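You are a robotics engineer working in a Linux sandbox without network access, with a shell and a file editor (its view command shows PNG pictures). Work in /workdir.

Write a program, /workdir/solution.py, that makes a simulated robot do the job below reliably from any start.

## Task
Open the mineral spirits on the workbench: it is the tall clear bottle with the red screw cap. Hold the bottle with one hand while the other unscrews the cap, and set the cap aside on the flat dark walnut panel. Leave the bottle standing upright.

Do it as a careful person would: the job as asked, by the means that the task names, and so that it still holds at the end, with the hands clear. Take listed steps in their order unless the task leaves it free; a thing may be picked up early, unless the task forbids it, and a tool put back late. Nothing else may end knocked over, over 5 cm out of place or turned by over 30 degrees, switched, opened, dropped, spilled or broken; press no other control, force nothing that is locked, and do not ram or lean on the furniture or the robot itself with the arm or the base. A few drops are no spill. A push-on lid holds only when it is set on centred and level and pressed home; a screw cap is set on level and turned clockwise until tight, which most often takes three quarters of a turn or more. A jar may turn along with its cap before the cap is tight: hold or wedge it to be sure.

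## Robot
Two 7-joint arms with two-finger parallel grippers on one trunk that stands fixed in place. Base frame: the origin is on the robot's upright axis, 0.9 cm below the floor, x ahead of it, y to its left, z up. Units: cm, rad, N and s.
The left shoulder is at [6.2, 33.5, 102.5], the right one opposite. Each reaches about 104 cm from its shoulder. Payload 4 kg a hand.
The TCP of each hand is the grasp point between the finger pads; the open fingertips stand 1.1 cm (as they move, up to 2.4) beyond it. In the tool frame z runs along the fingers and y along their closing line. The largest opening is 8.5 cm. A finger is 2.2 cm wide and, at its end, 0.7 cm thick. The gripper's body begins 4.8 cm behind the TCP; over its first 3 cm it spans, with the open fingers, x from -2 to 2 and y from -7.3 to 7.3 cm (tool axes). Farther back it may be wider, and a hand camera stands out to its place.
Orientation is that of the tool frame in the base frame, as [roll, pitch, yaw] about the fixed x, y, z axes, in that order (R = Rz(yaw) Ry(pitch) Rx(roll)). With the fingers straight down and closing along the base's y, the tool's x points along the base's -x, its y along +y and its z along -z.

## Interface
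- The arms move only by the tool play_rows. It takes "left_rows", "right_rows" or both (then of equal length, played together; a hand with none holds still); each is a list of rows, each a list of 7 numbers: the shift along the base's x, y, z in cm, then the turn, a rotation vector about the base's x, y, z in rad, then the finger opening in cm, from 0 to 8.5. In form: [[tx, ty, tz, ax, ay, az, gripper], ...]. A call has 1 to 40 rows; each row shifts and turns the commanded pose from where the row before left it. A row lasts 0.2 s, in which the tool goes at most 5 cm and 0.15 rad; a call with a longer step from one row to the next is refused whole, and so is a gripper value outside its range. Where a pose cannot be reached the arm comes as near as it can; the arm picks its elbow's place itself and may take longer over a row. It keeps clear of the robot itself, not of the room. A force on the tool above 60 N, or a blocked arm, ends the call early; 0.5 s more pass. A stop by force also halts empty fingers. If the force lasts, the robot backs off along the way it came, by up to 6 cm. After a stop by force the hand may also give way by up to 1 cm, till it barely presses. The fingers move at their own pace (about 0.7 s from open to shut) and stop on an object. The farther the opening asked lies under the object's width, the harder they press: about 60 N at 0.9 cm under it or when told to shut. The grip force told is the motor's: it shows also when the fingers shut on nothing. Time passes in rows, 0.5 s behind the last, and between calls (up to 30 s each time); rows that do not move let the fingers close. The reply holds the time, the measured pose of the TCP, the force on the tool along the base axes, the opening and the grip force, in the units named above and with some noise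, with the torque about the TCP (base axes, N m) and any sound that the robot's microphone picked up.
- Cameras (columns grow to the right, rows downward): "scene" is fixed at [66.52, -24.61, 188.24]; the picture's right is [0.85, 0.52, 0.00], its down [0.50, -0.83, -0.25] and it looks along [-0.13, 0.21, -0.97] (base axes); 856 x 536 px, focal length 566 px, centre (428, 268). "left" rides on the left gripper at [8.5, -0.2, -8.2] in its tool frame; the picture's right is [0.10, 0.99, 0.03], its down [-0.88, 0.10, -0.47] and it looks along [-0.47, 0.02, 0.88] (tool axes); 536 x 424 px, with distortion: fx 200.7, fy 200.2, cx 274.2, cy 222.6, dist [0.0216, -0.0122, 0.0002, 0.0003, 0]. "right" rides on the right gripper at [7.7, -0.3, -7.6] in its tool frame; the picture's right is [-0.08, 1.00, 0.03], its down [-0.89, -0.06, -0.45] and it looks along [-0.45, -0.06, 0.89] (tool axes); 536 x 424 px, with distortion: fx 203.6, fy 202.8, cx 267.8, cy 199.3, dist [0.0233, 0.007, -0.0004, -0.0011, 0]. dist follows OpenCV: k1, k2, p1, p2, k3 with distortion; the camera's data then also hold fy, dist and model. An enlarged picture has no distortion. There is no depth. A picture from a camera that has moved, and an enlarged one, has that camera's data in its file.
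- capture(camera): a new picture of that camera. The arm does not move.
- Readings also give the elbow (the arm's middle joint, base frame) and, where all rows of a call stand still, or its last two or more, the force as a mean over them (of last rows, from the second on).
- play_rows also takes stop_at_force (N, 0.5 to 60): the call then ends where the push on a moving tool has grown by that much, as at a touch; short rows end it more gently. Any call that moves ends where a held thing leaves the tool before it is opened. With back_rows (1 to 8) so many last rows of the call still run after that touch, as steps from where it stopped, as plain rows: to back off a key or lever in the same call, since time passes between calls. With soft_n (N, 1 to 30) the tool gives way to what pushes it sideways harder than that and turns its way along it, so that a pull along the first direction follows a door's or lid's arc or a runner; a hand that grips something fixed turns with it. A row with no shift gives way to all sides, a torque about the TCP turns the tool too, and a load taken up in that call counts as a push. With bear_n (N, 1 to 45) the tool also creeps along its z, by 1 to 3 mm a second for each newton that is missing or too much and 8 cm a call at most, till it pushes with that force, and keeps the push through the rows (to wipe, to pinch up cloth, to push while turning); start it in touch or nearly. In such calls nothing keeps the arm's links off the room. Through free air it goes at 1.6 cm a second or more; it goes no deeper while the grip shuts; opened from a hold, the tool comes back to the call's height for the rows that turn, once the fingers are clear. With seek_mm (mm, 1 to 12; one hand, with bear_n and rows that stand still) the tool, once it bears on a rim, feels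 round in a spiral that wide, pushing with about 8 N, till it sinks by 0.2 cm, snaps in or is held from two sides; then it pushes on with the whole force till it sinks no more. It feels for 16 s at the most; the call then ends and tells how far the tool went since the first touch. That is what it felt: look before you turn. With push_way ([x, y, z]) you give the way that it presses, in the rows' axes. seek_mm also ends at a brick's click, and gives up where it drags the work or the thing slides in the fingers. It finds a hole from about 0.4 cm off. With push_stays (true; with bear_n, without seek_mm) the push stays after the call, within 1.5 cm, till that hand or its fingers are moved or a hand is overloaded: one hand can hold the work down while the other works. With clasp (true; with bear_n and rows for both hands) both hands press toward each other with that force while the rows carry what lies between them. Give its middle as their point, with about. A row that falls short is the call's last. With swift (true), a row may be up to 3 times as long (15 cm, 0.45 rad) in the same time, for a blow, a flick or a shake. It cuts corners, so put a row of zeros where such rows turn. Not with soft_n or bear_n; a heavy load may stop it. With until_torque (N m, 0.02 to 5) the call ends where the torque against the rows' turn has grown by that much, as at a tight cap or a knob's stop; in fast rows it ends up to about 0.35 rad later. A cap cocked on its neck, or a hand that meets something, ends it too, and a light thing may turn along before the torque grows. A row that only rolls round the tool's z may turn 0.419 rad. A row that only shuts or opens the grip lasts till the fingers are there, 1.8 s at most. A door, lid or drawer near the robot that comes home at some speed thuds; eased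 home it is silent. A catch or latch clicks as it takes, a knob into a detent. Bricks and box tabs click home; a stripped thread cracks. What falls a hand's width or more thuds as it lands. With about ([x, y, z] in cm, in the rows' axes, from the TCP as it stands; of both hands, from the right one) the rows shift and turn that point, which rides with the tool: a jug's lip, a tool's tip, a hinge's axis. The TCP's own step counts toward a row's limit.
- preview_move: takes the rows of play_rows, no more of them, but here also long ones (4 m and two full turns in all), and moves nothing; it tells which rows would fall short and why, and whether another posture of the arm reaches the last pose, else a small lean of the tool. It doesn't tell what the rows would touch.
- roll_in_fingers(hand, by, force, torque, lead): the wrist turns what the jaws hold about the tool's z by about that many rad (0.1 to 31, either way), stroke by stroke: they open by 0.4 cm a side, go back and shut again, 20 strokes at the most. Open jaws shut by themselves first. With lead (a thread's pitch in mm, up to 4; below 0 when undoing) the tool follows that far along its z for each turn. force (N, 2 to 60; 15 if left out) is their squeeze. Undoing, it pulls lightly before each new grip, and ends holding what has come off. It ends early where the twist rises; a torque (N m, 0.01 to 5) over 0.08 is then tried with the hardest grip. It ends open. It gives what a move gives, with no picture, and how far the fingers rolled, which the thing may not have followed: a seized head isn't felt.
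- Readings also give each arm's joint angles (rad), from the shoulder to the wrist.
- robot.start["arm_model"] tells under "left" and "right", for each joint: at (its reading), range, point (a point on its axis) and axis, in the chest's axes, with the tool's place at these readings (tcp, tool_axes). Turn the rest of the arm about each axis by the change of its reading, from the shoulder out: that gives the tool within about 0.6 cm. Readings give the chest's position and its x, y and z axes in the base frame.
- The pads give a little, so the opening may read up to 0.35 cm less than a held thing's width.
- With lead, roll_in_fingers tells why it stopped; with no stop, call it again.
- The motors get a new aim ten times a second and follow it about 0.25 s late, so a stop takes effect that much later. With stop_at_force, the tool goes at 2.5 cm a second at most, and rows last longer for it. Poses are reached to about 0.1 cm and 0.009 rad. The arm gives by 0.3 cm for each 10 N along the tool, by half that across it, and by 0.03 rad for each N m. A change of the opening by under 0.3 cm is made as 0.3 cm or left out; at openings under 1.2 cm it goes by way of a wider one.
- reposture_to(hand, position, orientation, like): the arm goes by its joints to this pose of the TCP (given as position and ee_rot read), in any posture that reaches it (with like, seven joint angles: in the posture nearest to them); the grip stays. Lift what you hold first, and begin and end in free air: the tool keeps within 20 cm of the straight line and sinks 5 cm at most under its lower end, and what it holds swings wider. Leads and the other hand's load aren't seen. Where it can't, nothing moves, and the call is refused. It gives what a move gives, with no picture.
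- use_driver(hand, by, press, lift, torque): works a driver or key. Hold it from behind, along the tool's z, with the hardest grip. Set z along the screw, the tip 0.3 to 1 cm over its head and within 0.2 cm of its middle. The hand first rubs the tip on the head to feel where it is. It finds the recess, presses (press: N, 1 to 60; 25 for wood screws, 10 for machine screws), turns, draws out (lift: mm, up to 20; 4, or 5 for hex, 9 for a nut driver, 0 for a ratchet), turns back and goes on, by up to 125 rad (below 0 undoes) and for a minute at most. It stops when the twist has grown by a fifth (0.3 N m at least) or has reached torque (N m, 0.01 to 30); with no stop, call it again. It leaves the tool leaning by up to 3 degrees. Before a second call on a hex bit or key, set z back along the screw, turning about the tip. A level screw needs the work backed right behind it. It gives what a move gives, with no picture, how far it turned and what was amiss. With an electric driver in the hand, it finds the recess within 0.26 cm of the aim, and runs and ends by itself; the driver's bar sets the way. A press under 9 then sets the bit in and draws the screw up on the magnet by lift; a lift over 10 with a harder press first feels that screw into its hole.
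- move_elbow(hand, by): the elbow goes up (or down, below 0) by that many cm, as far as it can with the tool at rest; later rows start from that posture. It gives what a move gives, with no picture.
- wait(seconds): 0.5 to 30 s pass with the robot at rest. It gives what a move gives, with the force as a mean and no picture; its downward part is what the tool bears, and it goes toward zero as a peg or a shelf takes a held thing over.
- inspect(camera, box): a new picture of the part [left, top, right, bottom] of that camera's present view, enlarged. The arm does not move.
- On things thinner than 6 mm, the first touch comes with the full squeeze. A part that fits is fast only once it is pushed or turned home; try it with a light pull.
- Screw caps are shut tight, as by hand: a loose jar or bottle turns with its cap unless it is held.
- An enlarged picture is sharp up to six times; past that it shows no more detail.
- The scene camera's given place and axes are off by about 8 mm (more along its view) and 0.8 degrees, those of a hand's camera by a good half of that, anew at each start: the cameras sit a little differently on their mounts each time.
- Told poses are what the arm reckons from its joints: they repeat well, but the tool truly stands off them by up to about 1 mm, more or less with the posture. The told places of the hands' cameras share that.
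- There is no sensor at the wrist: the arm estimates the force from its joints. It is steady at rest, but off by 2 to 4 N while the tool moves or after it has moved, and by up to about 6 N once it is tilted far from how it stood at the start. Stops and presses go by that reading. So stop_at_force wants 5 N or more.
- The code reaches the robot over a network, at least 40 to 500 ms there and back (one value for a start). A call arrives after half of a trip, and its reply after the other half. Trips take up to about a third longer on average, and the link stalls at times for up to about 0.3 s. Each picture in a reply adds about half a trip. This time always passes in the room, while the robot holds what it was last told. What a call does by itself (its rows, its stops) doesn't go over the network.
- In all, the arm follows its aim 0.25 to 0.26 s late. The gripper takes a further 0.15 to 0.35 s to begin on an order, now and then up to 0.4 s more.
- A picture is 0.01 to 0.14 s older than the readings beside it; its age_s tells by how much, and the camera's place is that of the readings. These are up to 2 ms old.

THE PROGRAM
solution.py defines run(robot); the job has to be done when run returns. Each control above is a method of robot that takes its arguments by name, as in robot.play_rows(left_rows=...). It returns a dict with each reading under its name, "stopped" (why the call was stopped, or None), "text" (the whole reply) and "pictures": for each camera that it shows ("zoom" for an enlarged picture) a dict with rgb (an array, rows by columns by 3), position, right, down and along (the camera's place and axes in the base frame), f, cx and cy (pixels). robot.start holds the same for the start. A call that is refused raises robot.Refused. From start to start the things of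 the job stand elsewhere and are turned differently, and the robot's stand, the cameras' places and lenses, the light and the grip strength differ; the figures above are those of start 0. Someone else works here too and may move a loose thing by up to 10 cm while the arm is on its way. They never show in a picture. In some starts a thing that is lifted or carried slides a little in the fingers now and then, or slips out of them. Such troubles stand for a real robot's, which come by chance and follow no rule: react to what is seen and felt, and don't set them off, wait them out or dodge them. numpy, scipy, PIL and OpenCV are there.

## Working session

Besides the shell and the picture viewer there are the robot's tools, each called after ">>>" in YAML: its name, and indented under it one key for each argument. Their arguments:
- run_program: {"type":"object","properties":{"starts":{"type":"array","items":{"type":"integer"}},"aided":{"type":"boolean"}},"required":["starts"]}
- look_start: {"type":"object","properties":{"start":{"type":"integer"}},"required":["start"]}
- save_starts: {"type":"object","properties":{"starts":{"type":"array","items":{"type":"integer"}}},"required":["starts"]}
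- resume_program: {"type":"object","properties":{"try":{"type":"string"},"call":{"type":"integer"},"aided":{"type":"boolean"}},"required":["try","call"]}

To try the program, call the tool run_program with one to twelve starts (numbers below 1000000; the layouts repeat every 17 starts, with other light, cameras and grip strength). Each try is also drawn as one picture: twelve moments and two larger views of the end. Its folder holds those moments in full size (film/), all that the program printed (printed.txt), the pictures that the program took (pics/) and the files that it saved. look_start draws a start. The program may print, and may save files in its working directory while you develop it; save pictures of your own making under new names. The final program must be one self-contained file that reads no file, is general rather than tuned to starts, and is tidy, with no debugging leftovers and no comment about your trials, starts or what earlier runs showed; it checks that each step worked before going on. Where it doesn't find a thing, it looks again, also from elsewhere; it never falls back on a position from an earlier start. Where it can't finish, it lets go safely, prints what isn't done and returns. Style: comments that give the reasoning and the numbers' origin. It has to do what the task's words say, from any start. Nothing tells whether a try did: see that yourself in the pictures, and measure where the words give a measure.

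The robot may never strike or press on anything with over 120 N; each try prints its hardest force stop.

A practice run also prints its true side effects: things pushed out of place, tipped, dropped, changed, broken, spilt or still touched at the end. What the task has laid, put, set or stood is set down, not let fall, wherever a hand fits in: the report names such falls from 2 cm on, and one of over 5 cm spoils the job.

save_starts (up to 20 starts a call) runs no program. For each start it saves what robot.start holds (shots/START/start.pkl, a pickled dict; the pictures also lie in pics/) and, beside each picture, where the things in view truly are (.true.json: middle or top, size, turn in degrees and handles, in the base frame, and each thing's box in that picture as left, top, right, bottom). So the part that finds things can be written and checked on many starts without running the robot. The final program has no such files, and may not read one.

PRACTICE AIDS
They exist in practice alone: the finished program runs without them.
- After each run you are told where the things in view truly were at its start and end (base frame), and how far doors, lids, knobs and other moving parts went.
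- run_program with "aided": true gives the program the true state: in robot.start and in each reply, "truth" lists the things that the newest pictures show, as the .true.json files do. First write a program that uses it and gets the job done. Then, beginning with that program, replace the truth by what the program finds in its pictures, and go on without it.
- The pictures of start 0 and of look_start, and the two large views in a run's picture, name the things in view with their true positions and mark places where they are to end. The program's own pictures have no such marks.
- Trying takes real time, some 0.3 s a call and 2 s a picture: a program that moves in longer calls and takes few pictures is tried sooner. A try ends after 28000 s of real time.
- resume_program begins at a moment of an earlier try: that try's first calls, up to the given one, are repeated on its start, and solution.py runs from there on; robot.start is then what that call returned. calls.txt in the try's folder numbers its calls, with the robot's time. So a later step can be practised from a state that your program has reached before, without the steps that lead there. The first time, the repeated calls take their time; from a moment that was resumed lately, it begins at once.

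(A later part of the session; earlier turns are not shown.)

```bash
cd /workdir && sed -n '400,740p' solution.py
```

```text
    window = np.dstack(np.mgrid[-50:51, -50:51]) * CELL
    best, panel = 0.35, None
    for angle, length in itertools.product(np.arange(0, np.pi, np.pi / 36),
                                           [last.half[0]] if last else range(11, 17)):
        outside = Panel(np.zeros(3), angle, length).outside(window)
        inner, rim = outside < 0, (outside > 0) & (outside < 3.5)
        score = possible * cv2.filter2D(walnut, -1, inner / inner.sum() - rim / rim.sum(),
                                        borderType=cv2.BORDER_CONSTANT)
        if score.max() > best:
            best = score.max()
            panel = Panel(grid[np.unravel_index(score.argmax(), score.shape)], angle, length)
    return panel


def clutter(views, bench, tallest):
    """Points that fill what stands on the bench: past them no camera sees its wood."""
    grid = plan_grid(bench)
    woods = [ndimage.binary_opening(wood & (off[..., 2] > -0.08), iterations=2)
             for off, wood in (wood_plan(view, bench) for view in views)]
    patches, _ = ndimage.label(sum(woods) > 1)
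    top = np.argwhere(patches == np.bincount(patches[patches > 0], minlength=2).argmax())
    hull = cv2.convexHull(top[:, ::-1].astype(np.int32))
    inside = cv2.fillConvexPoly(np.zeros(patches.shape, np.uint8), hull, 1)
    standing = ndimage.binary_erosion(inside, iterations=6)     # the edges are unsure
    points = []
    for height in np.arange(bench + 2.0, tallest, 1.5):
        level = plan_grid(height)
        for view, wood in zip(views, woods):
            eye = view.position
            ends = eye + (level - eye) * (bench - eye[2]) / (height - eye[2])
            cells = np.moveaxis(ends - grid[0, 0], -1, 0)[:2] / CELL
            standing &= ndimage.map_coordinates(wood, cells, order=0) == 0
        if not points:      # nothing stands on a foot under 2.5 cm wide: such specks are noise
            standing = ndimage.binary_opening(standing, iterations=2)
        points.append(level[standing])
    return np.vstack(points)


# -------------------------------------------------------------------- motion

class Rig:
    """Absolute moves on top of the robot's relative rows, and its cameras."""

    def __init__(self, robot):
        self.robot = robot
        self.readings = dict(robot.start)
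        self.arm = {hand: Arm(robot.start, hand) for hand in HANDS}
        self.first_pose = {hand: self.pose(hand) for hand in HANDS}
        # Rows add to the commanded pose, not to the measured one, so it is tracked here.
        self.aim = dict(self.first_pose)
        self.asked = {hand: WIDE for hand in HANDS}
        # Error of each camera on its bracket (shift and turn, in its own axes).
        self.mount = {camera: np.zeros(6) for camera in HANDS + ("scene",)}

    def pose(self, hand):
        return (np.array(self.readings[hand + "_position"]),
                Rotation.from_euler("xyz", self.readings[hand + "_ee_rot"]).as_matrix())

    def azimuth(self, hand):
        fingers = self.aim[hand][1][:, 2]
        return np.arctan2(fingers[1], fingers[0])

    def opening(self, hand):
        return self.readings[hand + "_opening"]

    def squeeze(self, hand):
        return self.readings[hand + "_finger_force"]

    def line(self, hand, place, rot=None, step=3.0):
        """Poses on the straight way there, in steps well inside a row's 5 cm and 0.15 rad."""
        start, start_rot = self.aim[hand]
        turn = np.zeros(3) if rot is None else turn_between(start_rot, rot)
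        count = int(max(np.linalg.norm(place - start) / step, np.linalg.norm(turn) / 0.11)) + 1
        return [(start + (place - start) * k / count, turned(turn * k / count) @ start_rot)
                for k in range(1, count + 1)]

    def follow(self, hand, poses, **options):
        """One row for each pose. Returns why the hand stopped early, or None."""
        while poses:
            poses, rows = self.line(hand, *poses[0]) + poses[1:], []
            for place, rot in poses[:40]:
                before, self.aim[hand] = self.aim[hand], (place, rot)
                rows.append([*place - before[0], *turn_between(before[1], rot), self.asked[hand]])
            reply = self.robot.play_rows(**{hand + "_rows": np.array(rows).tolist()}, **options)
            self.readings.update(reply)
            why, done = reply["stopped"], len(rows)
            if why or "out of reach" in reply["text"]:
                self.aim = {each: self.pose(each) for each in HANDS}
                # A loss in the other hand ends the call too; the job sees to that hand itself.
                loss = re.search(rf"row (\d+) \((?!{hand})\w+ hand\): the held thing left", str(why))
                if not loss:
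                    return why or "out of reach"
                done = int(loss[1]) - 1
            poses = poses[done:]
        return None

    def move(self, hand, place, rot=None, step=3.0, **options):
        """A move through free air, which has to arrive."""
        why = self.follow(hand, self.line(hand, place, rot, step), **options)
        if why and np.linalg.norm(self.pose(hand)[0] - place) > 1.0:
            raise Failed(f"the {hand} hand did not get there: {why}")

    def feel(self, hand, shift):
        """Moves slowly till a touch (8 N: twice the reading's error). Returns whether one came."""
        way = self.line(hand, self.aim[hand][0] + shift, step=0.25)
        return "force" in str(self.follow(hand, way, stop_at_force=8.0))

    def touch_down(self, hand, shift):
        """Sinks till a touch. The force reading can jump in free air, so only one that repeats counts."""
        lowest, level = self.aim[hand][0] + shift, np.inf
        while self.feel(hand, lowest - self.aim[hand][0]):
            before, level = level, self.aim[hand][0][2]
            if before - level < 0.5:
                return True
        return False

    def fingers(self, hand, opening):
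        self.asked[hand] = min(opening, WIDE)
        pose = self.aim[hand]
        if self.follow(hand, [pose]):       # a wall that gives way can pass for a loss
            self.follow(hand, [pose])

    def wait(self, seconds):
        self.readings.update(self.robot.wait(seconds=seconds))

    def travel(self, hand, place, rot):
        """A long way through free air: by the joints into the easy posture, else straight and warily."""
        for higher in (0.0, 1.0, 2.0):
            goal = place + higher * UP
            with contextlib.suppress(self.robot.Refused):
                self.readings.update(self.robot.reposture_to(
                    hand=hand, position=goal.tolist(),
                    orientation=Rotation.from_matrix(rot).as_euler("xyz").tolist(),
                    like=self.arm[hand].posture(goal, rot).tolist()))
                self.aim[hand] = self.pose(hand)
                if not self.readings["stopped"]:
                    return
        self.move(hand, place, rot, stop_at_force=15.0)

    def view(self, camera):
        return View(self.robot.capture(camera=camera)["pictures"][camera], self.mount[camera])

    def views(self):
        return [self.view(camera) for camera in self.mount]

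    def close_up(self, hand, point):
        """An enlarged picture round `point` from this hand's camera."""
        # The camera rides with the tool, so the first picture tells the pixel.
        (place, rot), (first_place, first_rot) = self.pose(hand), self.first_pose[hand]
        first = View(self.robot.start["pictures"][hand])
        half = np.array([57, 45])       # enlarges 4.7 times, under the 6 that stay sharp
        pixel = np.clip(first.project(first_place + first_rot @ rot.T @ (point - place)),
                        half, first.size - half).astype(int)
        reply = self.robot.inspect(camera=hand, box=np.r_[pixel - half, pixel + half].tolist())
        return View(reply["pictures"]["zoom"], self.mount[hand])


# ------------------------------------------------------------------ planning

# The hand as balls (x, y, z in tool axes, radius): fingers, knuckles, palm,
# the box under it, the cameras on it and the wrist.
HAND_BALLS = np.array(
    [[0, y * side, z, r] for side in (-1, 1)
     for y, z, r in ((5, -0.5, 1.7), (5.2, -3.5, 2), (5, -6.5, 2.6))]
    + [[0, 0, -9, 4.2], [-3, 0, -12, 3.5], [7.5, 0, -10, 3.5], [6, -2, -16.5, 3.2], [6, 2, -16.5, 3.2]]
    + [[0, 0, z, 5] for z in range(-15, -36, -5)])
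STAND_OFF = 13.0        # from the bottle's axis, where the holding hand comes down
CLEAR = 129.0           # a level hand at this height passes over a bottle on a high bench
HOVER = 5.0             # over the panel, where feeling for it begins: pictures tell its height to 3 cm
ENOUGH_ROOM = 4.0       # covers what the carved clutter misses of a thing


def room(arm, poses, obstacles):
    """The least gap between hand or forearm at these poses and a tree of points."""
    hand = np.array([place + HAND_BALLS[:, :3] @ rot.T for place, rot in poses])
    wrist = hand[:, -2:-1]
    forearm = wrist + (arm.shoulder - wrist) * np.c_[0.1:0.55:0.1]      # at its lowest: stretched
    gaps = obstacles.query(np.hstack([hand, forearm]), distance_upper_bound=10.0)[0]
    return min((gaps - np.r_[HAND_BALLS[:, 3], [5.0] * 5]).min(), ENOUGH_ROOM)


def bottle_shell(top, bench):
    """Points on the widest bottle that the hand could take, with its shoulder and neck."""
    return cKDTree([[*top[:2], z] + heading(angle) * np.interp(top[2] - z, [3, 7], [2, WIDE / 2])
                    for z in np.linspace(bench, top[2], 18) for angle in np.arange(0, 6.2, 0.4)])


def cap_grip(top, azimuth, pitch):
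    """The pose in which the pads' middles hold the upper 1.8 cm of the cap, clear of what is below.

    Shut on a cap, the pads' lowest corners stand 2.2 cm beyond the TCP and 1.1 cm under it.
    """
    rot = hand_axes(azimuth, pitch)
    return top - 0.4 * heading(azimuth) - (1.8 + rot[2] @ [-1.1, 0.0, 2.2]) * UP, rot


def look_pose(top, azimuth, pitch, roll=0.0, distance=10.0):
    """A pose that points the fingers at the cap, which their camera then sees between them."""
    rot = hand_axes(azimuth, pitch, roll)
    return top - distance * rot[:, 2], rot


def above(arm, place, rot):
    """The pose at the clear height over this one; a stretched arm has to draw back for it."""
    for back in range(0, 60, 2):
        high = np.r_[place[:2] - back * rot[:2, 2], CLEAR]
        if arm.reaches(high, rot):
            break
    return high, rot


def plan_hold(arm, top, bench, limit, obstacles):
    """A level grip on the bottle's straight part, at an azimuth over `limit`: the other hand's side."""
    place = np.r_[top[:2], bench + 0.45 * (top[2] - bench)]
    liked, options = arm.azimuth_to(top) + 0.4, []
    for azimuth in np.arange(limit, 1.55, 0.05):
        rot = hand_axes(azimuth, 0.05)
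        way = [(place - back * heading(azimuth), rot) for back in np.linspace(0, STAND_OFF, 5)]
        # Coming down, the arm is folded most at the shoulder's level.
        if arm.reaches(*way[0]) and arm.reaches(np.r_[way[-1][0][:2], arm.shoulder[2]], rot):
            options.append((room(arm, way, obstacles) - 3.0 * abs(azimuth - liked), azimuth))
    if not options:
        raise Failed("the bottle is out of the holding hand's reach")
    return place, max(options)[1]


def plan_strokes(arm, top, limit, obstacles):
    """Pitch of the turning hand, and the azimuths between which it swings round the cap.

    The cap is too far and too high for a grip from above. A pitch of 0.6 keeps the
    hand over the other one and later over the panel; a far bottle allows only less.
    """
    options = []
    for pitch in np.arange(0.6, 0.05, -0.05):
        azimuths = [azimuth for azimuth in arm.azimuth_to(top) + np.arange(-0.7, 0.71, 0.05)
                    if azimuth < limit and arm.reaches(*cap_grip(top + 4.0 * UP, azimuth, pitch))]
        gaps = [room(arm, [cap_grip(top, azimuth, pitch)], obstacles) for azimuth in azimuths]
        for i, j in itertools.combinations(range(len(azimuths)), 2):
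            first, last = azimuths[i], azimuths[j]
            if 0.2 < last - first < 0.91:
                aside = abs((first + last) / 2 - arm.azimuth_to(top))
                options.append((np.log(last - first) + 2.0 * pitch - 0.3 * aside
                                + 0.3 * min(2.0, *gaps[i:j + 1]), pitch, first, last))
    if not options:
        raise Failed("the cap is out of the turning hand's reach")
    return max(options)[1:]


def landings(panel):
    """Places for the hand over the panel's long axis, each with its cost: the middle is best."""
    return [(panel.point(share) + (1.0 + CAP_HEIGHT + HOVER) * UP, 5.0 * abs(share))
            for share in (0.0, -0.3, 0.3, -0.6, 0.6)]


def plan_carry(arm, pose, panel, bottle, others):
    """Poses that take the hand from `pose` to a place over the panel, or None.

    The way may stay level till the hand is past the bottle. At its end the hand
    has a pitch of 0.5 or more, so that its underside clears the panel.
    """
    start, fingers = pose[0], pose[1][:, 2]
    azimuth, pitch = np.arctan2(fingers[1], fingers[0]), -np.arcsin(fingers[2])
    best, best_way = -np.inf, None
    for (goal, cost), turn, end_pitch, level in itertools.product(
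            landings(panel), (0.0, 0.15, 0.3, 0.5, 0.7, -0.15, -0.3),
            {max(pitch, 0.5), 0.5}, (0.0, 0.15, 0.3, 0.45)):
        score = -cost - 2.0 * abs(turn) - 4.0 * abs(end_pitch - pitch) - 2.0 * level
        if score + 1.5 * ENOUGH_ROOM <= best:
            continue
        way = []
        for share in np.linspace(0, 1, 31)[1:]:
            across, down = min(share / (1 - level), 1.0), np.interp(share, [level, 1], [0, 1])
            way.append((start + (goal - start) * [across, across, down],
                        hand_axes(azimuth + (arm.azimuth_to(goal) + turn - azimuth) * across,
                                  pitch + (end_pitch - pitch) * across)))
        if all(arm.reaches(*step) for step in way[3:]):     # where it starts is given
            gap = room(arm, way[3:], bottle)
            score += gap + 0.5 * room(arm, way[3:], others)
            if gap > 1.0 and score > best:
                best, best_way = score, way
    return best_way


def plan_pick(arms, top, axis, missed, panel, bottle, others):
    """The hand, its azimuth and its pitch to take up a loose cap that is to go to the panel.

    A flatter hand reaches farther; below a pitch of 0.36 its underside meets the bench.
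    A steep one can close any way round. `missed` lists azimuths that did not get the cap.
    """
    options = []
    for (hand, arm), pitch, turn in itertools.product(arms.items(), (0.36, 0.5, 0.7, 0.9, 1.1, 1.3),
                                                      np.arange(-1.5, 1.51, 0.15)):
        azimuth = arm.azimuth_to(top) + turn
        grips = [cap_grip(top + height * UP, azimuth, pitch) for height in (0.0, 3.0)]
        poses = grips + [look_pose(top, azimuth, pitch)]
        if all(arm.reaches(*pose) for pose in grips) and room(arm, poses, bottle) > 0.0:
            ends = [(goal, hand_axes(arm.azimuth_to(goal), max(pitch, 0.5)))
                    for goal, _ in landings(panel)]
            delivers = any(arm.reaches(*end) and room(arm, [end], bottle) > 1.0 for end in ends)
            closing = heading(azimuth + np.pi / 2)
            # Beside the panel, a finger that comes down on it stops the hand too high.
            astride = np.ptp(np.clip(panel.outside(top + np.c_[[-3.5, 0, 3.5]] * closing), -2.0, 3.0))
            # A cap on its side rolls out of fingers that meet it aslant.
            aslant = 8.0 * abs((axis @ closing) * (axis @ heading(azimuth)))
            again = sum(2.0 * np.cos(azimuth - other) ** 8 for other in missed)
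            score = (room(arm, poses, bottle) + 0.5 * room(arm, poses, others) + min(pitch, 1.1)
                     - 2.5 * np.cos(pitch) * abs(turn) - astride - aslant - again)
            options.append((delivers, score, hand, azimuth, pitch))
    if not options:
        raise Failed("the cap lies where no hand can take it")
    return max(options)[2:]


# ------------------------------------------------------------------- the job

HOLDER, TURNER = "right", "left"
# Where a hand waits with its camera on the bench: ahead, outward, height, turn inward.
# The second one is well aside, out of the other arm's way.
LOOKOUTS = ((50.0, 24.0, 136.0, 0.35), (48.0, 42.0, 134.0, 0.35), (56.0, 17.0, 137.0, 0.0))
# The thin bottle dents at about 20 N, and one step of the fingers adds up to 7 N.
HOLD_FORCE, HARDEST_HOLD = 5.0, 12.0
ROUND_CAP = 5.8         # an opening that leaves 1 cm on each side of the cap
LEAD = 0.4 / (2 * np.pi)        # a bottle thread rises about 4 mm a turn
THREAD = 5.0            # rad: the three quarters of a turn that a cap takes, and a little for slip
# A freed cap that is turned while half lifted catches on the thread again. So the turning
# hand sinks by a little more than its own error, which keeps the cap on its seat with 2 N.
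SINK = 0.15


class Job:
    """The steps of the job, and what has been found out about the bench."""

    def __init__(self, rig):
        self.rig = rig
        self.top = None         # middle of the cap's top, as it sat on the bottle
        self.radius = CAP_RADIUS
        self.width = WIDE       # the opening of fingers shut on the cap
        self.bench = self.panel = self.others = None
        self.other_reds = []    # red things that are not the cap
        self.picks = []         # where and at which azimuth a hand has gone for the loose cap
        self.stand_off = None   # the holding hand's way out, while it is at the bottle
```

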